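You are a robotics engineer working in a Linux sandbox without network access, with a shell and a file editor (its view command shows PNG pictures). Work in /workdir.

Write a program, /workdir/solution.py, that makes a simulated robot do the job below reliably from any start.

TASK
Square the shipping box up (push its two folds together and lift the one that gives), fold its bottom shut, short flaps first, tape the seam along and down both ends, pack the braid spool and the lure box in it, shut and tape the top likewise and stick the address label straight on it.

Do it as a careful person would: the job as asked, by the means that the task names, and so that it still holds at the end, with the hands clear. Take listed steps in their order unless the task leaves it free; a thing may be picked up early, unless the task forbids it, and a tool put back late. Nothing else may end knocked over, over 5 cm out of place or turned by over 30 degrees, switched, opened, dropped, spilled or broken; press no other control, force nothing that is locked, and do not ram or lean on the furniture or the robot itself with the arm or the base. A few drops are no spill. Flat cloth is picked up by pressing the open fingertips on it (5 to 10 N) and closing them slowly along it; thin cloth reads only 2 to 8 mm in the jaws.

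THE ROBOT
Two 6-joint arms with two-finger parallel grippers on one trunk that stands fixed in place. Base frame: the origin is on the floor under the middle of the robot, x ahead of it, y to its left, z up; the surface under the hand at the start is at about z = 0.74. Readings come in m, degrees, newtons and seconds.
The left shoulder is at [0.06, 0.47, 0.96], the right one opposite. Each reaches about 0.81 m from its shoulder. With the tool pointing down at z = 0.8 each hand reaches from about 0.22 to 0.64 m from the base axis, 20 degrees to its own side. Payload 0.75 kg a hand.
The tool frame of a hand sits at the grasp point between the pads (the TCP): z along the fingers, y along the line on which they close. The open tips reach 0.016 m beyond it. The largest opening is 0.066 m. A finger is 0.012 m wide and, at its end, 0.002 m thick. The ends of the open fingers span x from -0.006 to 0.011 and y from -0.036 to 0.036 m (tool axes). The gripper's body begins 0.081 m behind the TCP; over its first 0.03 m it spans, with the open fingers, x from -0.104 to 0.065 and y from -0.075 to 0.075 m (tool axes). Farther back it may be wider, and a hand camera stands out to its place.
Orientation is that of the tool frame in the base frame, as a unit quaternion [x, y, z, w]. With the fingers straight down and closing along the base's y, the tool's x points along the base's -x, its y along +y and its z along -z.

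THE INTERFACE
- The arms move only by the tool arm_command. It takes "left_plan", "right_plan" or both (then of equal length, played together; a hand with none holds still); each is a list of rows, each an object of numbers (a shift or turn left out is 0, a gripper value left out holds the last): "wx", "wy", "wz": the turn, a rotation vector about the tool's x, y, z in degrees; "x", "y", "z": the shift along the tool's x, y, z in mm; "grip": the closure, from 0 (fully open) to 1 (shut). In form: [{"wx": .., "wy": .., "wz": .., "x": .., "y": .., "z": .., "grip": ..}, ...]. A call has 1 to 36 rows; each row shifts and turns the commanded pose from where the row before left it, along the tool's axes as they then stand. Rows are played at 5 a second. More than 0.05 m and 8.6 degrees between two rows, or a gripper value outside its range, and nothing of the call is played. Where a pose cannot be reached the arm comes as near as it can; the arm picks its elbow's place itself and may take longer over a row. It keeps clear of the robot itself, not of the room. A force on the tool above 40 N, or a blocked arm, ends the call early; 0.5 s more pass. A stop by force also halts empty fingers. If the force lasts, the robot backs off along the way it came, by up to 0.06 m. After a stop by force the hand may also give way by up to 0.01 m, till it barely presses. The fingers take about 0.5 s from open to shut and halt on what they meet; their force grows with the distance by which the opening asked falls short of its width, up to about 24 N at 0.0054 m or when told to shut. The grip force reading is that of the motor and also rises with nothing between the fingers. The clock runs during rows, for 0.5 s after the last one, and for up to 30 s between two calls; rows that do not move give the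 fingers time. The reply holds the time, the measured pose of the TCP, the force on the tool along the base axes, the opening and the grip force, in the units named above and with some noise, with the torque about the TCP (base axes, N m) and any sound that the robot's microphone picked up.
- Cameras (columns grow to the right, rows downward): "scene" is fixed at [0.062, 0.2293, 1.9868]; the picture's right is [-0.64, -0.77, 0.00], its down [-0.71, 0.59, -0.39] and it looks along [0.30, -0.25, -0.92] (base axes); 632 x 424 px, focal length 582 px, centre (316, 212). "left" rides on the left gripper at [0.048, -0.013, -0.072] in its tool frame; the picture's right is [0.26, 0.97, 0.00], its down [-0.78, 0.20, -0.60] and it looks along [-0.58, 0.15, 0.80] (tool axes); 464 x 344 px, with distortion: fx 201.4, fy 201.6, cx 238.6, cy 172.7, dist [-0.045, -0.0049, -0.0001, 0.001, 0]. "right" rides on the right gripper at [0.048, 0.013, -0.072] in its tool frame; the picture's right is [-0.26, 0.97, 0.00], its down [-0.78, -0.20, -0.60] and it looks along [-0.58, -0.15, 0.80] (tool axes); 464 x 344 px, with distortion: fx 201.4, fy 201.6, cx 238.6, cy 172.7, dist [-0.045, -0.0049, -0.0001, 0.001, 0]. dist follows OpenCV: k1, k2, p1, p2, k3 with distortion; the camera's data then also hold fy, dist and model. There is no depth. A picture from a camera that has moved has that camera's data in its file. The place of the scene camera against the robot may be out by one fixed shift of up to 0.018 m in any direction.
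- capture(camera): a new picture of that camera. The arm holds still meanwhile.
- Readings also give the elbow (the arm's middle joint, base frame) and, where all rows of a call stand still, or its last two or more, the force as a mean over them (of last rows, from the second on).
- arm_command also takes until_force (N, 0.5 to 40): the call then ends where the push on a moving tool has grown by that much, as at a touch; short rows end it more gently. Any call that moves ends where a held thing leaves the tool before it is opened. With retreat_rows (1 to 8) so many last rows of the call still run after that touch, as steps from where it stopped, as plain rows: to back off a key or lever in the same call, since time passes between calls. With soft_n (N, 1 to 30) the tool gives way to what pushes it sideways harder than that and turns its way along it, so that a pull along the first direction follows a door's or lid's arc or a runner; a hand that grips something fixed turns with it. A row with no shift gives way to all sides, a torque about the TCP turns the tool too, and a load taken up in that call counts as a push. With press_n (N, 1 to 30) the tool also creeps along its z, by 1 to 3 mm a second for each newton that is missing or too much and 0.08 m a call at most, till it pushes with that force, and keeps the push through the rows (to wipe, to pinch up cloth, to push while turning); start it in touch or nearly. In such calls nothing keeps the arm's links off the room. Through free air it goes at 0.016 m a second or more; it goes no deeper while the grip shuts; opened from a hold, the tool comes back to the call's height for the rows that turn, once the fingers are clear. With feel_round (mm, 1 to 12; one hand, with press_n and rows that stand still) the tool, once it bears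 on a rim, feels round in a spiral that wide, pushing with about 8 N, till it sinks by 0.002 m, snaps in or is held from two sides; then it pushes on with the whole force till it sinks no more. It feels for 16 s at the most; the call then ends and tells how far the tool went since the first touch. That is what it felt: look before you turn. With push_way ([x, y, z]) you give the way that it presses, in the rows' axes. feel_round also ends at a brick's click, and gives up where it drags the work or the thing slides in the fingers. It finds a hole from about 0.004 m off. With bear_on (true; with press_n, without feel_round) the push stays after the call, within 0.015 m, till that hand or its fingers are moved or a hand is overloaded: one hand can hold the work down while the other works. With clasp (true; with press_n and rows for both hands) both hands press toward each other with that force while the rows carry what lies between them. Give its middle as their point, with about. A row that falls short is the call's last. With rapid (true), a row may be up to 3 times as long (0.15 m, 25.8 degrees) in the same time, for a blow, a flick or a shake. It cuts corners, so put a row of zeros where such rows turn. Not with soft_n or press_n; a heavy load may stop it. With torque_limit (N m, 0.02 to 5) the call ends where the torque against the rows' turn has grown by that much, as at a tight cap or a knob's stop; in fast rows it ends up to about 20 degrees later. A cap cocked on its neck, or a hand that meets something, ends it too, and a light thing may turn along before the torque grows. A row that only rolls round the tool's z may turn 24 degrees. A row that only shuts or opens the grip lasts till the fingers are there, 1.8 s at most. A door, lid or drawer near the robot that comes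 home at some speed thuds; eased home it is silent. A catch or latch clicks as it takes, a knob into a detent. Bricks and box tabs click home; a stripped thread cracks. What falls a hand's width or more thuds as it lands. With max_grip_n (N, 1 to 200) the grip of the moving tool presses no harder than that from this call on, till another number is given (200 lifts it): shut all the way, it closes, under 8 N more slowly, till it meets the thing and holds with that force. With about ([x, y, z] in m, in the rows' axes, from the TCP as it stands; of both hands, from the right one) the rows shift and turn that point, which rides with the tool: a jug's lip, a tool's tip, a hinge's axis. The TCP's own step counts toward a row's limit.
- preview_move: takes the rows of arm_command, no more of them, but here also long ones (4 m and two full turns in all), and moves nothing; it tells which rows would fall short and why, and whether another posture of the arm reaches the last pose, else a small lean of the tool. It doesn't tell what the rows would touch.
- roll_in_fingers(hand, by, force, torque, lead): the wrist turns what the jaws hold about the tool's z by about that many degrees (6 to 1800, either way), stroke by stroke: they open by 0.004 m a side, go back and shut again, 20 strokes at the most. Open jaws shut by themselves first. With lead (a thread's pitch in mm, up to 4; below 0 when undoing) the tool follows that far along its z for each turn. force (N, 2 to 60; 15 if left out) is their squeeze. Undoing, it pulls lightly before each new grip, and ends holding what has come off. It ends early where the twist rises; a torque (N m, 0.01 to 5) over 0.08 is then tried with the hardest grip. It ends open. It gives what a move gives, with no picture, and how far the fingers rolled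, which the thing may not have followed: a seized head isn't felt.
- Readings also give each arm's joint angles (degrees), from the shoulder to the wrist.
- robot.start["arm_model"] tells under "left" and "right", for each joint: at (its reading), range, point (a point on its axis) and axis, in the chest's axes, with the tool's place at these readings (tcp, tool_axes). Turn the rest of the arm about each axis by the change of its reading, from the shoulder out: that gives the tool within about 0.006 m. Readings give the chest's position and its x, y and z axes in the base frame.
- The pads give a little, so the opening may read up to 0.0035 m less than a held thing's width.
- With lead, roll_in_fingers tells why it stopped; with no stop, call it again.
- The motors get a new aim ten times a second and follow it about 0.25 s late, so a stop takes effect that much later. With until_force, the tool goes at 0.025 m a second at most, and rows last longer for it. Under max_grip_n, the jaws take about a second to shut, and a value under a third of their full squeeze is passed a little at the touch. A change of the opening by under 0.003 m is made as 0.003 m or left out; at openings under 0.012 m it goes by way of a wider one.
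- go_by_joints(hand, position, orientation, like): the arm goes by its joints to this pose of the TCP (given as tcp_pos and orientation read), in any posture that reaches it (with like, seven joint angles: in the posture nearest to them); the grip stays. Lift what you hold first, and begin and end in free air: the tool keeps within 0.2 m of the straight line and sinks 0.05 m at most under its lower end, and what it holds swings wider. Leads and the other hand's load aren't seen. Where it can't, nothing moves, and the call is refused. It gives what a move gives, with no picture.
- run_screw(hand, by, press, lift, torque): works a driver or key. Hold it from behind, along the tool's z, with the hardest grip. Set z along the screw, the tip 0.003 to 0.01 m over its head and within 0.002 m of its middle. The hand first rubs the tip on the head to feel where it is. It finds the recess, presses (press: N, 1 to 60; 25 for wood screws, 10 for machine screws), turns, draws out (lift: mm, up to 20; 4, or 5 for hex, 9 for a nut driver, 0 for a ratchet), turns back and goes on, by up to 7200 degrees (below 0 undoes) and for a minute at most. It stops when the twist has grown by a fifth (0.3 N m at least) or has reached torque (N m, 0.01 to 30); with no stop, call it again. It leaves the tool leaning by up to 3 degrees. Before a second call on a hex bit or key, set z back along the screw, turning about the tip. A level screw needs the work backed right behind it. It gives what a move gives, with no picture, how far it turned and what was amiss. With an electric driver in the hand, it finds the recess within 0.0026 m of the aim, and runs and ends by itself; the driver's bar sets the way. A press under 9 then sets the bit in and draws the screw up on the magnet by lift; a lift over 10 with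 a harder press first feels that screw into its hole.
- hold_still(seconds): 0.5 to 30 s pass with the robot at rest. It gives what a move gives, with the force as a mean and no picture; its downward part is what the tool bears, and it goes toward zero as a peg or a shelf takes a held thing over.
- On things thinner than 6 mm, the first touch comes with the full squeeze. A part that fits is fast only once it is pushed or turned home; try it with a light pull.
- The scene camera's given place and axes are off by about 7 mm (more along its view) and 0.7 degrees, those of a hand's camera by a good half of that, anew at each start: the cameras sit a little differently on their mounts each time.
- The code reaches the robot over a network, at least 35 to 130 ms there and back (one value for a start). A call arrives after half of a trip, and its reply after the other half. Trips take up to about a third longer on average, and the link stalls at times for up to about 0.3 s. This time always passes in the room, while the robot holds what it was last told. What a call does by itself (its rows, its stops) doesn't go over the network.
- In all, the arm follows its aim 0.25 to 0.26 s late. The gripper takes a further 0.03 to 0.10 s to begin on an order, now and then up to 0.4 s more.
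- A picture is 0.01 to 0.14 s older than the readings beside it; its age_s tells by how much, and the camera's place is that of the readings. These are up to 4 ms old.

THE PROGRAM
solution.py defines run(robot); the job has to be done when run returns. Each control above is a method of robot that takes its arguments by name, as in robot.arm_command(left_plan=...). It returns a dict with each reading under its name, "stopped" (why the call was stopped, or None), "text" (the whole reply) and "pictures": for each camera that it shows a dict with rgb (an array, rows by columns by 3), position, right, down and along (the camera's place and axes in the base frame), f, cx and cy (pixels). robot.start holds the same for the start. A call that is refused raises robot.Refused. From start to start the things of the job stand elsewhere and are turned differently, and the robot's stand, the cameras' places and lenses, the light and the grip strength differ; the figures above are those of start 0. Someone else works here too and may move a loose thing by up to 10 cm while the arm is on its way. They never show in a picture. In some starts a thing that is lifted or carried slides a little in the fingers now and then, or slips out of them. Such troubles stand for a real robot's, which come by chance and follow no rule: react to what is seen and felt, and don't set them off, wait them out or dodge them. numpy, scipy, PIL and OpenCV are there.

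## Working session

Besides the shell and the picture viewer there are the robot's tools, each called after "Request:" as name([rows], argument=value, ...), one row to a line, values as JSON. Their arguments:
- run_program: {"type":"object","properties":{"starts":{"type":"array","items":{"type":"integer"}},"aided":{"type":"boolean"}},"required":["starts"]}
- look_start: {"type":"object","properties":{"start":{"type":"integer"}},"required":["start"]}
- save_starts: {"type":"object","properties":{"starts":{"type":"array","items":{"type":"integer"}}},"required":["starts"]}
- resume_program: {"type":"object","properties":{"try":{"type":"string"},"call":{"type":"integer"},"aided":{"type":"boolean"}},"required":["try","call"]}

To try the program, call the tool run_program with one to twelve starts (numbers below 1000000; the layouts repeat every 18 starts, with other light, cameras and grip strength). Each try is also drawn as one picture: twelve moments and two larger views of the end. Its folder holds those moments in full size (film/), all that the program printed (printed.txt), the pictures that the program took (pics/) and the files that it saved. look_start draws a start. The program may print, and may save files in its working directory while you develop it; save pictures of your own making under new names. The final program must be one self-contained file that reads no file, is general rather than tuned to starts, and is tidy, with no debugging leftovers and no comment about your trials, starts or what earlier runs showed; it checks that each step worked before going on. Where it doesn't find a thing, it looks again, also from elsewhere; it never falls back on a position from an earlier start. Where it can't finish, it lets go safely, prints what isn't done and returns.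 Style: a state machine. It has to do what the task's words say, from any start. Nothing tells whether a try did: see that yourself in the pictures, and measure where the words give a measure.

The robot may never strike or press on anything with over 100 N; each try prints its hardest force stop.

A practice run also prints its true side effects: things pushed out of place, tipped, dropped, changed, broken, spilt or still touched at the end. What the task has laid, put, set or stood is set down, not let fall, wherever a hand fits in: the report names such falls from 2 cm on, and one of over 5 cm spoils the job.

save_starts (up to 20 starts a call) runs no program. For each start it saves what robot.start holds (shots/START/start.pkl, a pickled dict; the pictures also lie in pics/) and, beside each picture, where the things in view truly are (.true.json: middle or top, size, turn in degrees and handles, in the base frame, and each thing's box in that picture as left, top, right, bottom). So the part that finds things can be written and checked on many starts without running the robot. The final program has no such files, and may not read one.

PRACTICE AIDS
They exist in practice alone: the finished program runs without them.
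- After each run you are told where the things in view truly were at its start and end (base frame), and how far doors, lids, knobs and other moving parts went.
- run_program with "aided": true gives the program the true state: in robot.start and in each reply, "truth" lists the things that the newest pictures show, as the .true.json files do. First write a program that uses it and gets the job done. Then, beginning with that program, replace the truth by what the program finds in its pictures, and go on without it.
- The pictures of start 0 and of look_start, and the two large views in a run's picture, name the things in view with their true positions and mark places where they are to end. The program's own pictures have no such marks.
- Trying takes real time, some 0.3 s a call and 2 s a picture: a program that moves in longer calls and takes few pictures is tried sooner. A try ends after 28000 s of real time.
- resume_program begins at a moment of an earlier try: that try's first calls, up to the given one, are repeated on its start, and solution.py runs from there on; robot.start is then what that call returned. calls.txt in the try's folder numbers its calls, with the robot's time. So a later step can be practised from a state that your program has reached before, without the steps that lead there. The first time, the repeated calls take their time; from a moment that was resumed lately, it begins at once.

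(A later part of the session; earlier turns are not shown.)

View /tmp/a.png

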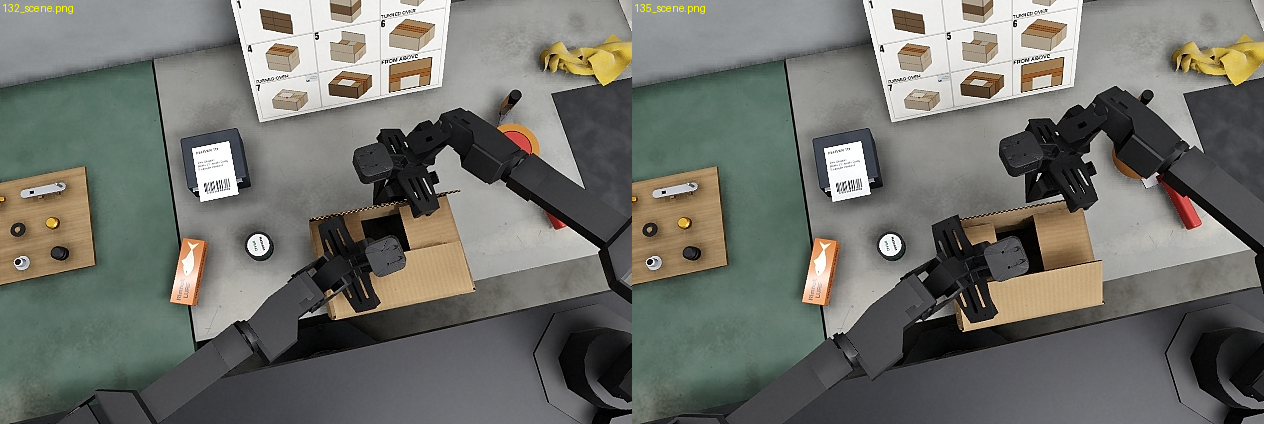

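```bash
cd /workdir/dev && ls && cat lib.py
```

```text
L
P
b.py
chk.py
e1.py
e2.py
e3.py
e4.py
e5.py
f1.py
f2.py
f3.py
f4.py
f5.py
fitlag.py
layouts.py
lib.py
lib0.py
lib1.py
mont.py
rect.py
t.py
util.py
import math, time, json, pickle
import numpy as np
import cv2
from scipy.spatial.transform import Rotation as Rot
np.set_printoptions(suppress=True, linewidth=200)
X, Y, Z = np.eye(3)
def V(*a): return np.array(a, float)
def unit(v):
    v = np.asarray(v, float); return v / np.linalg.norm(v)
def frame(z, y):
    z = unit(z); y = np.asarray(y, float); y = unit(y - z * (y @ z))
    return np.column_stack([np.cross(y, z), y, z])
def frame_x(z, x):
    z = unit(z); x = np.asarray(x, float); x = unit(x - z * (x @ z))
    return np.column_stack([x, np.cross(z, x), z])
def rot(axis, deg):
    return Rot.from_rotvec(unit(axis) * math.radians(deg)).as_matrix()
def sind(a): return math.sin(math.radians(a))
def cosd(a): return math.cos(math.radians(a))
def angle_between(A,B): return math.degrees(Rot.from_matrix(A.T@B).magnitude())
DOWN = frame([0,0,-1],[0,1,0])
SH = {'left':V(0.06,0.47,0.96),'right':V(0.06,-0.47,0.96)}
L1,L2,L3,OFF=0.3059,0.300,0.1998,11.31
LO=V(-175,-104,2,-175,-105,-175); HI=V(175,70,178,175,126,175)
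def ik_all(h,p,R):
    """joint sets (waist, shoulder, elbow, roll, wrist, twist), right-arm sign convention"""
    w=p-L3*R[:,2]-SH[h]
    r=math.hypot(w[0],w[1]); d=np.linalg.norm(w)
    if d>L1+L2-0.002 or d<0.06: return []
    q1=math.degrees(math.atan2(w[1],w[0]))
    bend=180-math.degrees(math.acos((L1*L1+L2*L2-d*d)/(2*L1*L2)))
    up=math.degrees(math.atan2(r,w[2]))-math.degrees(math.acos((L1*L1+d*d-L2*L2)/(2*L1*d)))
    q2=up-OFF; q3=bend+OFF
    F=rot(Z,q1)@rot(Y,q2+q3)
    M=F.T@R
    out=[]
    b=math.degrees(math.acos(max(-1,min(1,M[2,2]))))
    a=math.degrees(math.atan2(M[1,2],M[0,2])); c=math.degrees(math.atan2(M[2,1],-M[2,0]))
    for a_,b_,c_ in ((a,b,c),(a+180,-b,c+180)):
        out.append(V(q1,q2,q3,(a_+180)%360-180,b_,(c_+180)%360-180))
    return out
def margin(q): return float(np.min(np.minimum(q-LO,HI-q)))
def ik(h,p,R,near=None):
    s=ik_all(h,np.asarray(p,float),R)
    if not s: return None
    if near is None: return s[0]
    return min(s,key=lambda q:np.abs(q-near)[3:].sum())
def fk(h,q):
    Rw=rot(Z,q[0]); e=SH[h]+Rw@rot(Y,q[1]+OFF)@Z*L1
    F=Rw@rot(Y,q[1]+q[2]); w=e+F@Z*L2
    R=F@rot(Z,q[3])@rot(Y,q[4])@rot(Z,q[5])
    return w+R@Z*L3,R,e,w
def lerp(a,b,n):
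    rv=Rot.from_matrix(a[1].T@b[1]).as_rotvec()
    return [(a[0]+(b[0]-a[0])*k/n, a[1]@Rot.from_rotvec(rv*k/n).as_matrix()) for k in range(1,n+1)]

LOG=open('log.txt','w') if __name__!='lib' else None
def log(*a):
    print(*a,file=LOG,flush=True)
HANDS=('left','right')
FRIC=V(0.3,0.55,0.5,0.3,0.15,0.3)
def sag(h,q):
    p,R,e,w=fk(h,q); out=rot(Z,q[0])@X
    re,rw,rt=(e-SH[h])@out,(w-e)@out,(p-w)@out
    return V(0,0.4-3.2*re-3.0*rw-1.3*rt,-0.55,0,-0.17-2.3*rt,0)
class Arm:
    def __init__(s,h,pose):
        s.h=h; s.want=s.cmd=pose; s.q=ik(h,*pose); s.way=np.zeros(6); s.bias=np.zeros(6)
    def aim(s,pose):
        q=ik(s.h,*pose,s.q)
        if q is None or margin(q)<0 or np.abs(q-s.q).max()>40:
            log('   IK?',s.h,pose[0].round(3),s.q.round(),None if q is None else q.round())
            if q is None: s.want=s.cmd=pose; return pose
        s.way=np.clip(s.way+(q-s.q)/0.3,-1,1); s.q=q; s.want=pose
        s.cmd=fk(s.h,q+sag(s.h,q)+FRIC*s.way+s.bias)[:2]
        return s.cmd
class Bot:
    def __init__(s, robot):
        s.r = robot; s.last = robot.start; s.truth=robot.start.get('truth'); s.n=0
        if 'left_tcp_pos' not in s.last: s.last=robot.hold_still(seconds=0.5); s.n+=1
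        s.arm = {h: Arm(h,s.pose(h)) for h in HANDS}; s.mem={}; s.hist={}
        if RESUME:
            n,(arms,s.mem)=pickle.loads(RESUME); s.n+=n
            for h in HANDS: s.arm[h].__dict__.update(arms[h])
    def snap(s):
        s.hist[s.n]=pickle.loads(pickle.dumps(({h:s.arm[h].__dict__ for h in HANDS},s.mem))); pickle.dump(s.hist,open('hist.pkl','wb'))
    def pose(s, h):
        return np.array(s.last[h+'_tcp_pos'], float), Rot.from_quat(s.last[h+'_orientation']).as_matrix()
    def want(s,h): return s.arm[h].want
    def force(s,h): return np.array(s.last[h+'_ft_force'])
    def call(s,name,**kw):
        r=getattr(s.r,name)(**kw); s.n+=1
        if 'truth' in r: s.truth=r['truth']
        if 'left_tcp_pos' in r: s.last=r
        return r
    def report(s,hands,tag=''):
        for h in hands:
            p,R=s.pose(h); w=s.arm[h].want
            f=lambda v:' '.join(str(int(round(x))) for x in v)
            log(f"#{s.n} {tag} {h[0]} {f(p*1000)} e {f((p-w[0])*1000)} F {f(s.last[h+'_ft_force'])} w{s.last[h+'_gripper_width']*1000:.0f} |q {f(s.arm[h].q)} r {f(np.degrees(Rot.from_matrix(R@w[1].T).as_rotvec()))}")
        extra=[l for l in s.last['text'].split('\n') if not l.startswith(('t:','left_','right_','chest','left joints','right joints','stops so far','stopped in'))]
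        if extra or s.last['stopped']: log('    !!',str(s.last['stopped'])[:150],str(extra)[:150])
    def sync(s,h,p,R,like=None):
        a=s.arm[h]; a.q=ik(h,p,R) if like is None else ik(h,p,R,like); c=a.aim((np.array(p,float),R))
        kw={}
        if like is not None:
            q=a.q*(V(-1,1,1,-1,1,-1) if h=='left' else 1); kw['like']=[float(x) for x in np.insert(q,2,0)]
        s.call('go_by_joints',hand=h,position=[float(x) for x in c[0]],orientation=[float(x) for x in Rot.from_matrix(c[1]).as_quat()],**kw)
        s.report([h],'sync'); s.snap()
    def play(s,paths,grip=None,tag='',**kw):
        n=max(len(p) for p in paths.values())
        full={h:[s.want(h)]+list(p)+[p[-1]]*(n-len(p)) for h,p in paths.items()}; paths={h:[] for h in full}
        for i in range(n):
            k=max(max(math.ceil(np.linalg.norm(p[i+1][0]-p[i][0])/0.036),math.ceil(angle_between(p[i][1],p[i+1][1])/6.6),1) for p in full.values())
            for h,p in full.items(): paths[h]+=[w+tuple(p[i+1][2:]) for w in lerp(p[i],p[i+1],k)]
        n=max(len(p) for p in paths.values())
        for i in range(0,n,36):
            plans={}
            for h,path in paths.items():
                a=s.arm[h]; rows=[]
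                for w in (list(path)+[path[-1]]*(n-len(path)))[i:i+36]:
                    p,R=a.cmd; c=a.aim(w[:2])
                    d=R.T@(c[0]-p)*1000; rv=np.degrees(Rot.from_matrix(R.T@c[1]).as_rotvec())
                    row=dict(x=d[0],y=d[1],z=d[2],wx=rv[0],wy=rv[1],wz=rv[2])
                    if len(w)>2 and w[2] is not None: row['grip']=w[2]
                    elif grip and h in grip: row['grip']=grip[h]
                    rows.append({k:round(float(v),4) for k,v in row.items()})
                plans[h+'_plan']=rows
            s.call('arm_command',**plans,**kw)
            s.report(paths,tag)
            if s.last['stopped']:
                for h in paths:
                    a=s.arm[h]; a.want=a.cmd=s.pose(h); q=ik(h,*a.want,a.q); a.q=a.q if q is None else q
            s.snap()
            if s.last['stopped']: break
        return s.last
    def move(s, step=0.03, ang=6.5, grip=None, n=1, **kw):
        t = {h:kw.pop(h) for h in HANDS if h in kw}
        t = {h:(s.want(h)[0] if p is None else np.array(p,float), s.want(h)[1] if R is None else R) for h,(p,R) in t.items()}
        for h in grip or {}: t.setdefault(h,s.want(h))
        for h,(p,R) in t.items():
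            p0,R0=s.want(h)
            n=max(n,math.ceil(np.linalg.norm(p-p0)/step),math.ceil(angle_between(R0,R)/ang))
        return s.play({h:lerp(s.want(h),w,n) for h,w in t.items()},grip=grip,**kw)
    def via(s,h,*poses,step=0.03,ang=6.5,**kw):
        return s.play({h:chain(s.want(h),poses,step,ang)},**kw)
    def settle(s,*hs,tol=0.0015,tries=2):
        for _ in range(tries):
            off=[h for h in hs if np.linalg.norm(s.pose(h)[0]-s.want(h)[0])>tol]
            if not off: return
            for h in off:
                a=s.arm[h]; q=ik(h,*s.pose(h),a.q)
                if q is None: continue
                e=np.clip(a.q-q,-1.5,1.5); e[3:]*=abs(sind(a.q[4]))>0.3; m=np.abs(e)>0.08
                a.way[m]=np.sign(e[m]); a.bias+=0.8*e*m
            s.play({h:[s.want(h)]*2 for h in off},tag='settle')
    def rel(s,**kw):
        for h in HANDS:
            if h in kw: kw[h]=(s.want(h)[0]+np.array(kw[h],float),None)
        return s.move(**kw)
    def jpath(s,h,p,R,flip=False):
        q0=s.arm[h].q; q1=ik_all(h,np.array(p,float),R)[1 if flip else 0]
        n=1
        while True:
            path=[fk(h,q0+(q1-q0)*k/n)[:2] for k in range(n+1)]
            if all(np.linalg.norm(a[0]-b[0])<0.035 and angle_between(a[1],b[1])<6.5 for a,b in zip(path,path[1:])): break
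            n+=1
        return path[1:]
    def jmove(s,h,p,R,flip=False,grip=None):
        return s.play({h:s.jpath(h,p,R,flip)},grip=None if grip is None else {h:grip})
    def wait(s,t):
        s.call('hold_still',seconds=t); s.snap()
    def cap(s,*cs):
        for c in cs:
            r=s.call('capture',camera=c); log(f'#{s.n} cap {c}'); s.snap()
        return r['pictures'][c]
    def thing(s,name):
        for t in s.truth:
            if t['name']==name: return t
    def box(s):
        o=[]
        for t in s.truth or []:
            if t['name'].startswith('shipping box'):
                nm=''.join(w[0] if w not in('back','bottom') else w[:2] for w in t['name'].split()[2:])
                if 'now' in t:
                    if abs(t['now'])>=1 and nm!='baw': o.append(f"{nm}={t['now']:.0f}")
                elif not nm: o.append(f"BOX{t['centre']} y{t['yaw']:.0f} t{t.get('tilt')}")
        log('   ',' '.join(sorted(o)))
def chain(start,poses,step=0.03,ang=6.5):
    out=[]
    for w in poses:
        w=(np.array(w[0],float),start[1] if w[1] is None else w[1])+tuple(w[2:])
        n=max(1,math.ceil(np.linalg.norm(w[0]-start[0])/step),math.ceil(angle_between(start[1],w[1])/ang))
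        out+=[x+tuple(w[2:]) for x in lerp(start,w,n)]; start=w
    return out

def run(robot):
    b=Bot(robot)
    try: exp(b)
    finally: b.snap()
def jac(h,q):
    p,R,e,w=fk(h,q); Rw=rot(Z,q[0]); F=Rw@rot(Y,q[1]+q[2])
    axes=[Z,Rw@Y,Rw@Y,F@Z,F@rot(Z,q[3])@Y,R@Z]; pts=[SH[h],SH[h],e,w,w,w]
    return np.column_stack([np.r_[np.cross(a,p-o),a] for a,o in zip(axes,pts)])
TIP=V(0,0,0.016)
def at(tip,R,off=TIP): return (np.asarray(tip,float)-R@off,R)
def lean(d,deg,R=DOWN):
    """tool whose wrist leans toward horizontal direction d"""
    return rot(np.cross(Z,unit(d)),deg)@R
```

```bash
cd /workdir/dev && cat util.py && cat b.py && cat L P && cat f4.py && cat chk.py
```

```text
CAMP={'left':V(0.048,-0.013,-0.072),'right':V(0.048,0.013,-0.072)}
CAMA={'left':V(-0.58,0.15,0.80),'right':V(-0.58,-0.15,0.80)}
def look_pose(h,target,R,dist,up=14):
    a=unit(rot(V(-CAMA[h][1],CAMA[h][0],0),up)@CAMA[h])
    return np.asarray(target)-R@(a*dist+CAMP[h]),R
def gun(b):
    t=b.thing('red tape gun'); log('    gun',t and (t['centre'],t['yaw'],t.get('tilt'),t.get('handles')))
def blank(b):
    w=b.thing('shipping box back wall'); a=math.atan2(-w['axis'][1],-w['axis'][0]); B=rot(Z,math.degrees(a))
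    c=V(*w['centre'])+B@V(0,0.17,0); c[2]=0.74
    return c,B
def walls(b):
    o={}
    for t in b.truth:
        if t['name'].startswith('shipping box') and t['name'].endswith('wall') and 'now' in t: o[t['name'].split()[2]]=(t['now'],t['centre'],t['axis'])
    log('    t',b.last['t'],o)
def standing(yaw):
    """blank frame of a box standing bottom up; yaw 0: back wall to the right, seam along x"""
    return rot(Z,yaw)@np.column_stack([-Z,X,-Y])
def origin(mid,B,al): return mid-B@V(0,-cosd(al),sind(al))*0.085
def back_pinch(c,B,al,phi,u=0.11,r=0.073):
    f=B@V(-cosd(phi),0,sind(phi))
    return c+B@V(-0.051,0.12-0.17*cosd(al)-u,0.17*sind(al)+0.004)+r*f,frame_x(-f,-B[:,1])
def front_pinch(c,B,al,phi,v=0.04,r=0.062):
    f=B@V(-cosd(phi),0,-sind(phi))
    return c+B@V(-0.051,-0.12+v,0)+r*f,frame_x(-f,-B[:,1])
def true_frame(b):
    """(c,B,alpha) of the blank from whatever walls the truth lists"""
    W={t['name'].split()[2]:t for t in b.truth if t['name'].startswith('shipping box') and t['name'].endswith('wall') and 'axis' in t}
    F={t['name'].split()[2]+t['name'].split()[3][0]:t for t in b.truth if t['name'].startswith('shipping box') and t['name'].endswith('flap')}
    if not W: return None
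    k,w=next(iter(W.items())); x=-unit(w['axis']); al=w['now'] if k!='back' else 180-w['now']
    for name,t in F.items():
        ax=unit(t['axis']); ax=unit(ax-x*(ax@x)); side=name[:-1]; s=1 if name[-1]=='b' else -1
        tdir=ax*s  # direction round the tube
        y={'front':tdir,'back':-tdir,'left':rot(x,-(180-al))@tdir,'right':rot(x,al)@tdir}[side]
        B=np.column_stack([x,y,np.cross(x,y)]); d=V(0,-cosd(al),sind(al))*0.17
        m={'front':V(0,0,0),'back':d+V(0,0,0.004),'left':V(0,.12,0)+d/2,'right':V(0,-.12,0)+d/2}[side]
        c=V(*t['pivot'])-B@(m+V(-s*(0.051 if side in('front','back') else 0.047),0,0))
        return c,B,al
def frame_err(b,c,B):
    t=true_frame(b)
    if t is None: log('     no truth'); return
    log('     box err',((t[0]-c)*1000).round(),np.degrees(Rot.from_matrix(t[1]@B.T).as_rotvec()).round(),'al',t[2]); b.box()
def stand_frame(b):
    c,B,al=true_frame(b); m=c+B@V(0,-cosd(al),sind(al))*0.087; yaw=math.degrees(math.atan2(B[1,1],B[0,1]))
    yaw=(yaw+90)%180-90
    return V(m[0],m[1],m[2]+0.051),rot(Z,yaw)
def short_tip(m,S,end,phi,r,side=-0.015):
    return m+S@V(end*(0.12-r*sind(phi)+0.008*cosd(phi)*(phi<90)),side,-0.004+r*cosd(phi)+0.002)
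def long_pinch(m,S,side,a,phi,r=0.065):
    f=S@V(0,-side*sind(phi),cosd(phi))
    return m+S@V(a,side*0.086,0)+r*f,frame_x(-f,-S[:,0])
def short_pose(m,S,end,phi,ln=15):
    """closed fingers folding the short flap at the given end"""
    out=S[:,0]*end; R=lean(out,ln+10*max(0,1-phi/90),frame(-Z,out if out[1]>0 else -out))
    r=0.058-max(phi,0)*0.00009
    return at(m+out*(0.12-r*sind(phi)+0.004*max(0,cosd(phi)))+Z*(-0.002+r*cosd(phi)),R)
def long_pose(m,S,side,phi,h,ln):
    out=S[:,1]*side; along=S[:,0]*(1 if (S[1,0]>0)==(h=='left') else -1)
    R=lean(along,ln,frame_x(-Z,along)); R=lean(out,12,R); r=0.055
    return at(m+out*(0.086-r*sind(phi)+0.004*max(0,cosd(phi)))+Z*(0.002+r*cosd(phi)),R)
def stand_panels(m,S,fl):
    B=S@standing(0); return box_panels(origin(m-Z*0.051,B,90),B,90,fl)
import sys,pickle,glob
# b.py exp.py [try call]
src=open('/workdir/dev/lib.py').read()
res=None
files=[a for a in sys.argv[1:] if a.endswith('.py')]; rest=[a for a in sys.argv[1:] if not a.endswith('.py')]
if rest:
    d=glob.glob(f'/workdir/runs/{int(rest[0]):03d}_*')[0]; n=int(rest[1])
    res=pickle.dumps((n,pickle.load(open(d+'/hist.pkl','rb'))[n])); print(d.split('/')[-1],n)
open('/workdir/solution.py','w').write(src+f'\nRESUME={res!r}\n'+'\n'.join(open('/workdir/dev/'+f).read() for f in files))
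#!/bin/bash
# L [try] : show the log of a try without joints
d=$(ls -d /workdir/runs/${1:-}* | tail -1); echo $d; sed 's/ |q.*//' $d/log.txt | grep -v ' cap '; tail -5 $d/printed.txt | cut -c1-300
#!/bin/bash
# P cols scale [glob] : montage of the last try's pictures
d=$(ls -d /workdir/runs/${T:-}* | tail -1); python3 /workdir/dev/mont.py /tmp/a.png $1 $2 $(ls $d/pics/*${3:-}.png | grep -v /000_ | sed "s/\$/${4:-}/")
def exp(b):
    m,S=stand_frame(b); log(m,S[:,0]); b.mem.update(m=m,S=S)
    L=lambda a:long_pose(m,S,-1,a,'left',40); R=lambda a:long_pose(m,S,1,a,'right',30)
    up=lambda w,z,o:(w[0]+Z*z+S[:,1]*o,w[1])
    b.rel(left=(0,0,0.06),right=(0,0,0.06))
    b.move(left=up(L(-45),0.08,-0.055),right=up(R(-20),0.06,0.02))
    b.move(left=up(L(-45),0.0,-0.055),right=up(R(-20),0.0,0.02)); b.move(left=L(-45),right=R(-10)); b.box()
    for k0,k1 in ((0,10),(10,16),(16,20),(20,22),(22,25)):
        b.play({'left':[L(-45+k*5.8) for k in range(k0+1,k1+1)],'right':[R(-10+k*4.4) for k in range(k0+1,k1+1)]}); b.box()
        if b.last['stopped']: return
    b.cap('scene'); b.wait(6); b.box()
    b.rel(left=(0,0.03,0.1),right=(0,-0.03,0.1)); b.cap('scene'); b.box()
from lib import *
def bx(x0,x1,y0,y1,z0,z1): return (V(x0+x1,y0+y1,z0+z1)/2,np.eye(3),V(x1-x0,y1-y0,z1-z0)/2)
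def hand_boxes(h,w=0.066,fingers=True):
    cy=-0.013 if h=='left' else 0.013
    o={'rail':bx(-.03,.03,-.075,.075,-.11,-.08),'cam':bx(.035,.07,cy-.02,cy+.02,-.105,-.07),'hous':bx(-.11,-.03,-.03,.03,-.15,-.105),'wrist':bx(-.04,.04,-.04,.04,-.23,-.11)}
    if fingers:
        for s in (1,-1):
            for i,(z0,z1) in enumerate(((-.004,.016),(-.028,-.004),(-.055,-.028),(-.08,-.055))):
                d=0.016-(z0+z1)/2; t=0.002+d*0.27; k=min(d,.066)/.066
                ys=sorted((s*w/2,s*(w/2+t)))
                o[f'f{i}{"+" if s>0 else "-"}']=bx(-.006-.019*k,.006+.026*k,ys[0],ys[1],z0,z1)
    return o
def place(bs,p,R): return {k:(p+R@c,R@A,e) for k,(c,A,e) in bs.items()}
def link(a,b,r):
    d=b-a; n=np.linalg.norm(d); return ((a+b)/2,frame(d,X if abs(d[0])<0.9*n else Y),V(r,r,n/2))
def arm_boxes(h,p,R,w=0.066,fingers=True,q=None):
    o=place(hand_boxes(h,w,fingers),p,R); q=ik(h,p,R) if q is None else q
    if q is not None:
        _,_,e,wr=fk(h,q); o['fore']=link(e,wr,0.03); o['upper']=link(SH[h],e,0.035)
    return o
G=np.array([(a,b,c) for a in np.linspace(-1,1,7) for b in np.linspace(-1,1,7) for c in np.linspace(-1,1,7) if max(abs(a),abs(b),abs(c))==1])
def sdf(P,b):
    d=np.abs((P-b[0])@b[1])-b[2]
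    return np.linalg.norm(np.maximum(d,0),axis=1)+np.minimum(d.max(1),0)
def gap(A,B):
    best=(9,'','')
    for ka,a in A.items():
        Pa=a[0]+(G*a[2])@a[1].T
        for kb,b in B.items():
            if np.linalg.norm(a[0]-b[0])-np.linalg.norm(a[2])-np.linalg.norm(b[2])>best[0]: continue
            d=min(sdf(Pa,b).min(),sdf(b[0]+(G*b[2])@b[1].T,a).min())
            if d<best[0]: best=(d,ka,kb)
    return f'{best[0]*1000:.0f}:{best[1]}/{best[2]}'
ROOM={'table':bx(0.19,1,-1,1,0.7,0.74),'plat':bx(-0.2,0.2,-0.6,0.6,0.7,0.845)}
def box_panels(c,B,al,fl={}):
    """blank frame; fl: flap angles (inward positive), keys like 'bb' (back, bottom), 'ft'"""
    A=V(0,-.12,0); D=V(0,.12,0); d=V(0,-cosd(al),sind(al))*0.17; pts={'f':(A,D),'l':(D,D+d),'b':(D+d,A+d),'r':(A+d,A)}
    o={}
    for k,(p,q) in pts.items():
        t=unit(q-p); n=np.cross(X,t); L=np.linalg.norm(q-p); m=(p+q)/2
        o[k]=(m,np.column_stack([X,t,n]),V(.051,L/2,.002))
        for e,s in (('b',-1),('t',1)):
            a=fl.get(k+e,0); f=s*X*cosd(a)+n*sind(a)
            o[k+e]=(m+s*X*0.051+f*0.042,np.column_stack([f,t,np.cross(f,t)]),V(.042,L/2-.0035,.002))
    return place(o,c,B)
def qs(h,p,R):
    s=ik_all(h,np.asarray(p,float),R)
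    if not s: return f'OUT {np.linalg.norm(p-L3*R[:,2]-SH[h]):.3f}'
    return f'{s[0].round().astype(int)} m{margin(s[0]):.0f} d{np.linalg.norm(p-L3*R[:,2]-SH[h]):.2f}'
```

```bash
cd /workdir/dev && cat f1.py && echo ------- && cat f3.py && echo ------ && for t in 025 031 032 033 034 035 036; do d=$(ls -d ../runs/${t}_*); echo "### $d"; sed -n '/^def exp/,$p' $d/solution.py | cut -c1-260; done; ls ../runs | tail -20; ls ../start0/pics
```

```text
def exp(b):
    c,B=blank(b); b.mem['c']=c; b.mem['B']=B
    P=lambda x,y,z:c+B@V(x,y,z)
    b.sync('left',V(0.33,0.13,1.0),DOWN); b.sync('right',V(0.33,-0.2,1.0),DOWN)
    RL=lean(V(-0.4,1,0),35,rot(Z,-68)@DOWN)
    RR=B@lean(-X,42,rot(Z,90)@DOWN); off=V(0,0.033,0.016); y=-0.17
    b.move(left=at(P(-0.02,0.0,0.04),RL),right=at(P(-0.146,y,0.04),RR,off),grip={'left':0,'right':0})
    b.move(left=at(P(-0.02,0.0,0.02),RL),right=at(P(-0.144,y,0.006),RR,off),step=0.01); b.settle('left','right')
    b.move(left=at(P(-0.02,0.0,-0.003),RL),step=0.003)
    c,B=blank(b)
    b.cap('right')
    b.move(right=at(P(-0.125,y,0.006),RR,off),step=0.003); b.box(); b.cap('right')
    for a0,a1 in((0,12),(12,24),(24,44)):
        b.play({'right':[at(P(-0.051-(0.074-a*0.0004)*cosd(a),y,0.006+(0.074-a*0.0004)*sind(a)),RR,off) for a in np.arange(a0+4,a1+1,4)]}); b.box()
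    b.cap('right')
    a=46; r=0.056
    b.play({'right':[at(P(-0.051-r*cosd(a),y,0.012+r*sind(a)),RR,V(0,0.033*(1-k/8),0.016))+(k/8,) for k in range(1,9)]}); b.box(); b.cap('right')
-------
def exp(b):
    t=b.thing('red tape gun'); G=rot(Z,t['yaw']); hp=V(*t['handles'][0])
    b.sync('left',V(0.33,0.3,1.05),DOWN); b.sync('right',V(0.33,-0.3,1.0),DOWN)
    g=hp+G@V(-0.012,0,0); g[2]=0.762; R=G@DOWN
    b.move(right=(g+V(0,0,0.09),R)); b.settle('right')
    b.move(right=(g,R),step=0.015); b.settle('right')
    b.move(grip={'right':1},n=3); gun(b)
    r=0.24
    for a0 in (0,30,60):
        b.play({'right':[(g+G@V(r*(1-cosd(a))*0.6,0,r*sind(a)),R) for a in range(a0+5,a0+31,5)]}); gun(b)
    b.rel(right=(0,0,0.04)); gun(b)
    b.move(right=(V(0.38,-0.2,1.06),DOWN)); gun(b); b.cap('right')
    p,R=look_pose('left',V(0.38,-0.2,0.86),frame_x(V(0.1,-1,0.3),Z),0.225); log(p,ik('left',p,R))
    b.jmove('left',p+V(0,0.1,0.0),R); b.move(left=(p,R))
    for a in (0,45,90,135):
        b.move(right=(None,rot(Z,a)@DOWN)); b.cap('left'); gun(b)
------
### ../runs/025_start4
def exp(b):
    RR=b.want('right')[1]; off=V(0,0.033,0.016)
    def local():
        c,B=blank(b); p,R=b.pose('right'); loc=B.T@(p+R@off-c); return (lambda x,y,z:c+B@V(x,y,z)),B,loc
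    P,B,loc=local(); log(loc); y=-0.16
    def flap(): log('      flap',b.thing('shipping box back bottom flap')['now'],b.last['t'])
    RR=B@lean(-X,45,rot(Z,90)@DOWN)
    b.rel(right=(-0.015,0,0.005)); b.move(right=at(P(-0.152,y,0.016),RR,off)); b.move(right=at(P(-0.122,y,0.016),RR,off),step=0.005); flap(); b.cap('right')
    b.move(right=at(P(-0.108,y,0.04),RR,off),step=0.005); flap()
    r=0.062
    def pinch(a): return (P(-0.051-r*cosd(a),y,0.012+r*sind(a)),B@lean(-X,90-a,rot(Z,90)@DOWN))
    p0=b.want('right')[0]; p1=pinch(40)[0]
    b.play({'right':[(p0+(p1-p0)*k/8,RR,k/8) for k in range(1,9)]}); flap(); b.cap('right'); b.box()
    b.play({'right':[pinch(a) for a in range(45,91,5)]}); flap(); b.wait(10); flap(); b.box()
    b.move(grip={'right':0},n=4); flap()
    b.rel(right=(-0.04,0,0),step=0.01); flap(); b.cap('right')
### ../runs/031_start4
def exp(b):
    b.wait(3)
    c,B,al=true_frame(b); log(c,B.round(2),al)
    p,R=b.pose('right'); loc=B.T@(p-c); u=-0.05-loc[1]; log(loc,u)
    b.play({'right':[back_pinch(c,B,2,a,u) for a in range(80,47,-4)]}); b.box()
    b.rel(left=(0,0.03,0.06)); b.move(left=(V(0.36,0.2,1.08),DOWN)); b.cap('scene')
    c,B,al=true_frame(b); far=c+B@V(0.136,0,0)
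    path=[]
    for a in range(5,61,5):
        B2=B@rot(Y,a); c2=far+V(-0.001*a,0,0.0004*a)-B2@V(0.136,0,0); path.append(back_pinch(c2,B2,2,48,u))
    b.play({'right':path}); b.cap('scene'); frame_err(b,c2,B2)
    B3=rot(Z,10)@rot(X,-25)@standing(0); c3=origin(V(0.39,-0.06,0.93),B3,2)
    path=[back_pinch(c_,B_,2,48,u) for c_,B_ in chain((c2,B2),[(c3,B3)],0.015,4)]
    b.play({'right':path}); b.cap('scene'); frame_err(b,c3,B3)
    b.mem.update(c=c3,B=B3,u=u)
    l=front_pinch(c3,B3,2,5); b.move(left=(l[0]-l[1][:,2]*0.07,l[1]),grip={'left':0.3}); b.cap('left'); b.cap('scene')
### ../runs/032_start4
def exp(b):
    u=b.mem['u']; b.settle('right',tries=3); b.cap('scene')
    c,B,al=true_frame(b); frame_err(b,b.mem['c'],b.mem['B'])
    l=front_pinch(c,B,al,5); b.move(left=(l[0]-l[1][:,2]*0.07,l[1]),grip={'left':0.3}); b.settle('left'); b.cap('left')
    b.move(left=l,step=0.01); b.cap('left'); b.box()
    b.move(grip={'left':1},n=4); b.cap('scene'); frame_err(b,c,B)
    m0=c+B@V(0,-cosd(al),sind(al))*0.085; B1=standing(5); m1=V(0.40,-0.13,0.895)
    def st(a):
        k=min(1,a/90); m,Bk=lerp((m0,B),(m1,B1),100)[max(0,int(k*100)-1)]
        ck=origin(m,Bk,a)
        return ck,Bk,back_pinch(ck,Bk,a,40-15*k,u),front_pinch(ck,Bk,a,5+10*k)
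    for a0,a1 in((4,20),(20,48),(48,92),(92,120),(120,148)):
        S=[st(a) for a in range(a0+2,a1+1,2)]
        b.play({'right':[s[2] for s in S],'left':[s[3] for s in S]}); b.cap('scene'); frame_err(b,*S[-1][:2])
    b.wait(8); b.box()
    S=[st(a) for a in range(146,89,-4)]
    b.play({'right':[s[2] for s in S],'left':[s[3] for s in S]}); b.cap('scene'); frame_err(b,*S[-1][:2])
    b.rel(left=(0,0,-0.02),right=(0,0,-0.02),step=0.005); b.box()
    b.move(grip={'left':0.4,'right':0.4},n=4); b.box()
    b.move(**{h:(b.want(h)[0]-b.want(h)[1][:,2]*0.08,None) for h in HANDS}); b.cap('scene'); b.box(); b.wait(10); b.box()
### ../runs/033_start4
def exp(b):
    for h in HANDS: b.arm[h].bias[:]=0
    b.sync('right',V(0.33,-0.25,1.08),DOWN); b.cap('scene')
    m,S=stand_frame(b); log(m,S[:,0])
    l=long_pinch(m,S,1,-0.03,-15); b.move(left=(l[0]+V(0,0,0.06),l[1]),grip={'left':0,'right':1}); b.move(left=l,step=0.015); b.move(grip={'left':1},n=4); b.rel(left=(0,0,-0.004)); b.box()
    R=S@lean(-Y,8)
    for end,top in ((-1,135),(1,120)):
        b.move(right=at(m+S@V(end*0.155,-0.015,0.11),R)); b.move(right=at(m+S@V(end*0.155,-0.015,0.055),R))
        b.play({'right':[at(short_tip(m,S,end,a,0.058-a*0.00008),R) for a in range(0,91,6)]}); b.box()
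        b.play({'right':[at(short_tip(m,S,end,a,0.058-a*0.00008),R) for a in range(96,top+7,6)]}); b.box()
        b.wait(6); b.box(); b.cap('scene')
        b.rel(right=(0,0,0.14)); b.box()
    b.cap('scene'); b.wait(10); b.box()
### ../runs/034_start4
def exp(b):
    for h in HANDS: b.arm[h].bias[:]=0
    b.sync('right',V(0.38,-0.25,1.08),lean(-Y,25)); b.move(left=(V(0.36,0.15,1.05),DOWN),grip={'left':1,'right':0}); b.cap('scene')
    m,S=stand_frame(b); log(m,S[:,0])
    r=long_pinch(m,S,-1,0.0,-28); b.move(right=(r[0]-r[1][:,2]*0.06,r[1])); b.move(right=r,step=0.015); b.move(grip={'right':1},n=4); b.box()
    m1=V(0.36,-0.125,0.927); S1=rot(Z,-80)
    b.play({'right':[long_pinch(m_,S_,-1,0,-22) for m_,S_ in chain((m,S),[(m+Z*0.015,S),(m1+Z*0.015,S1),(m1,S1)],0.01,5)]}); b.box()
    b.move(grip={'right':0},n=4); r=b.want('right'); b.move(right=(r[0]-r[1][:,2]*0.07,None))
    b.move(right=(V(0.36,-0.33,1.07),DOWN),grip={'right':1}); b.cap('scene'); b.box()
    m,S=stand_frame(b); log(m,S[:,0]); b.mem.update(m=m,S=S)
    E={'left':-1,'right':1}
    b.move(**{h:short_pose(m,S,e,-30) for h,e in E.items()})
    for a0,a1 in ((-30,45),(45,90),(90,140)):
        b.play({h:[short_pose(m,S,e,a) for a in range(a0+5,a1+1,5)] for h,e in E.items()}); b.cap('scene'); b.box()
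    b.wait(6); b.box()
    b.rel(left=(0,0.02,0.13),right=(0,0,0.13)); b.cap('scene'); b.box(); b.wait(10); b.box()
### ../runs/035_start4
def exp(b):
    m,S=stand_frame(b); log(m,S[:,0]); b.mem.update(m=m,S=S)
    L=lambda a:long_pose(m,S,-1,a,'left',40); R=lambda a:long_pose(m,S,1,a,'right',30)
    up=lambda w,z:(w[0]+Z*z,w[1])
    b.move(left=up(L(-70),0.10),right=up(R(-30),0.06))
    b.move(left=up(L(-70),0.0),right=up(R(-30),0.0)); b.cap('scene'); b.box()
    for k0,k1 in ((0,10),(10,16),(16,20),(20,22),(22,25)):
        b.play({'left':[L(-60+k*6.4) for k in range(k0+1,k1+1)],'right':[R(-20+k*4.8) for k in range(k0+1,k1+1)]}); b.cap('scene'); b.box()
    b.wait(6); b.box()
    b.rel(left=(0,0.03,0.1),right=(0,-0.03,0.1)); b.cap('scene'); b.box()
### ../runs/036_start4
def exp(b):
    m,S=b.mem['m'],b.mem['S']
    E={'left':-1,'right':1}
    def W(e,d,z,ln):
        out=S[:,0]*e; R=lean(-X,8,lean(out,ln,frame(-Z,out if out[1]>0 else -out)))
        return at(m+out*(0.12-d)-Z*z,R)
    for d,z,ln in ((0.028,0.045,8),(0.018,0.055,3),(0.006,0.06,0),(-0.005,0.062,0)):
        b.move(**{h:W(e,d,z,ln) for h,e in E.items()},step=0.005); b.box()
    b.cap('scene'); b.wait(8); b.box()
    b.move(**{h:W(e,0.05,0.02,8) for h,e in E.items()},step=0.02); b.box()
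    b.rel(left=(0,0.02,0.08),right=(0,0,0.08)); b.cap('scene'); b.box(); b.wait(10); b.box()
018_start4
019_start4
020_start11
021_start4
022_start4
023_start4
024_start4
025_start4
026_start0
027_start0
028_start0
029_start4
030_start4
031_start4
032_start4
033_start4
034_start4
035_start4
036_start4
037_start4
000_left.json
000_left.png
000_right.json
000_right.png
000_scene.json
000_scene.png
```

View /workdir/start0/pics/000_scene.png

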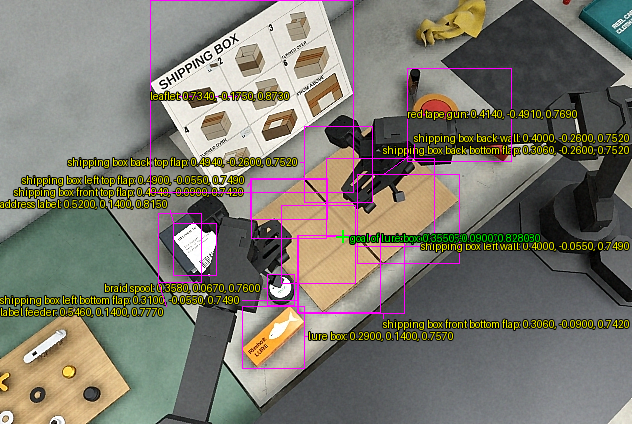

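```bash
cd /workdir/dev && ./L 037 | head -30; grep -h '!!' ../runs/*/log.txt | cut -c1-170 | sed 's/[0-9]\+/N/g' | sort | uniq -c | sort -rn | head -30; cat rect.py; ls ../runs/037_start4 ../runs/037_start4/film
```

```text
/workdir/runs/037_start4
[ 0.3599898  -0.12958658  0.927     ] [ 0.16643981 -0.98605162  0.        ]
   IK? left [ 0.354 -0.042  1.023] [-62.  48.  27.   4.  94. -69.] None
   IK? left [ 0.354 -0.042  1.043] [-62.  48.  27.   4.  94. -69.] None
   IK? left [ 0.354 -0.042  1.063] [-62.  48.  27.   4.  94. -69.] None
#89  l 354 -38 1015 e 0 4 -48 F -2 3 0 w0
#89  r 375 -205 1042 e -1 0 -21 F 0 -1 -4 w0
    !! None ['left hand out of reach, approached as far as the arm can: row 2 (row 2: the arm is stretched; short by 0.017 m and 0.0 degrees)']
   IK? left [ 0.342 -0.049  1.062] [-62.  48.  27.   4.  94. -69.] None
   IK? left [ 0.33  -0.057  1.062] [-62.  48.  27.   4.  94. -69.] None
   IK? left [ 0.318 -0.064  1.062] [-62.  48.  27.   4.  94. -69.] None
   IK? right [ 0.491 -0.116  1.054] [ 29.  42.  32.  32. 102. -54.] None
#90  l 172 -146 1021 e -3 4 -38 F 1 -7 1 w0
#90  r 490 -116 1020 e -1 0 -34 F -13 -6 -5 w0
#91  l 174 -147 946 e -2 3 -34 F 0 0 2 w0
#91  r 493 -116 971 e 2 -1 -23 F 13 7 2 w0
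#92  l 219 -140 948 e -11 1 -32 F -4 8 3 w0
#92  r 470 -128 974 e 8 -7 -23 F 15 5 3 w0
    BOX[0.465, -0.131, 0.878] y92 t91 babof=-36 fbof=7 lbof=95 lw=92 rbof=91 rw=92
#93  l 253 -138 963 e -27 -5 -31 F -9 10 1 w0
#93  r 436 -137 972 e 14 -10 -17 F 15 5 5 w0
    BOX[0.434, -0.141, 0.876] y88 t90 babof=12 batf=3 fbof=10 lbof=95 lw=92 rbof=91 rw=92
#94  l 253 -147 961 e -56 -19 -17 F -13 4 11 w0
#94  r 429 -140 970 e 25 -10 1 F 19 4 13 w0
    BOX[0.428, -0.144, 0.876] y90 t90 babof=34 batf=3 fbof=15 lbof=95 lw=92 rbof=91 rw=92
#95  l 256 -154 954 e -65 -28 -5 F -14 0 14 w0
#95  r 426 -141 962 e 29 -10 8 F 19 4 16 w0
    BOX[0.423, -0.144, 0.876] y90 t90 babof=71 batf=6 fbof=16 ftf=-4 lbof=95 lw=92 rbof=91 rw=92
#96  l 275 -150 948 e -49 -25 0 F -4 -4 16 w0
#96  r 420 -141 953 e 25 -10 7 F 5 -5 21 w0
      8     !! None ["right hand out of reach, approached as far as the arm can: row N (row N: the arm would meet the robot's body; short by N.N m and N.N degrees)"]
      7     !! None ['stops so far: N, the hardest at N N']
      4     !! None ['left hand out of reach, approached as far as the arm can: row N (row N: joint N at its end (N is at the shoulder); short by N.N m and N.N degrees)']
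      3     !! stopped in row N (right hand): the force on the tool passed its limit at N N (the readings are from after the stop); the commanded pose is now the me []
      2     !! None ['right hand out of reach, approached as far as the arm can: row N (row N: joint N at its end (N is at the shoulder); short by N.N m and N.N degre
      1     !! stopped in row N (right hand): the held thing left the tool; the commanded pose is now the measured one []
      1     !! stopped in row N (right hand): the force on the tool passed its limit at N N (the readings are from after the stop); the commanded pose is now the measured one ['
      1     !! stopped in row N (left hand): the arm was blocked (hand on something outside); the commanded pose is now the measured one []
      1     !! stopped in row N (left hand): the arm was blocked (hand on something outside); the commanded pose is now the measured one ['left hand out of reach, approached as f
      1     !! None ['right hand out of reach, approached as far as the arm can: row N (row N: the arm is stretched; short by N.N m and N.N degrees)']
      1     !! None ['right hand out of reach, approached as far as the arm can: row N (row N: joint N at its end (N is at the shoulder); short by N.N m and N.N degrees
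      1     !! None ['right hand out of reach, approached as far as the arm can: row N (row N: joint N at its end (N is at the shoulder); short by N.N m and N.N degree
      1     !! None ['left hand out of reach, approached as far as the arm can: row N (row N: the arm is stretched; short by N.N m and N.N degrees)']
      1     !! None ['left hand out of reach, approached as far as the arm can: row N (row N: joint N at its end (N is at the shoulder); short by N.N m and N.N degrees)
      1     !! None ["right hand out of reach, approached as far as the arm can: row N (row N: the arm can't take that pose from this posture; short by N.N m and N.N degr
import cv2,numpy as np,json,sys
def load(f):
    c=json.load(open(f[:-4]+'.json')); c['rgb']=cv2.imread(f); return c
def project(c,P):
    P=np.asarray(P,float); d=P-np.array(c['position']); x=d@np.array(c['right']); y=d@np.array(c['down']); z=d@np.array(c['along'])
    u=x/z; v=y/z
    if 'dist' in c:
        k1,k2,p1,p2,k3=c['dist']; r2=np.minimum(u*u+v*v,4); k=1+k1*r2+k2*r2*r2+k3*r2**3
        u,v=u*k+2*p1*u*v+p2*(r2+2*u*u),v*k+p1*(r2+2*v*v)+2*p2*u*v
    U=c['f']*u+c['cx']; W=c.get('fy',c['f'])*v+c['cy']
    return np.where(z>0,U,-1),np.where(z>0,W,-1)
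def rect(c,o,ex,ey,w,h,res):
    a,b=np.meshgrid(np.arange(-w/2,w/2,res),np.arange(h/2,-h/2,-res))
    P=np.array(o)+a[...,None]*np.array(ex)+b[...,None]*np.array(ey)
    U,W=project(c,P)
    return cv2.remap(c['rgb'],U.astype('f4'),W.astype('f4'),cv2.INTER_CUBIC)
../runs/037_start4:
calls.txt
film
film.png
hist.pkl
log.txt
pics
printed.txt
solution.py

../runs/037_start4/film:
00_140s.png
01_156s.png
02_156s.png
03_169s.png
04_169s.png
05_178s.png
06_178s.png
07_184s.png
08_184s.png
09_192s.png
10_192s.png
11_192s.png
```

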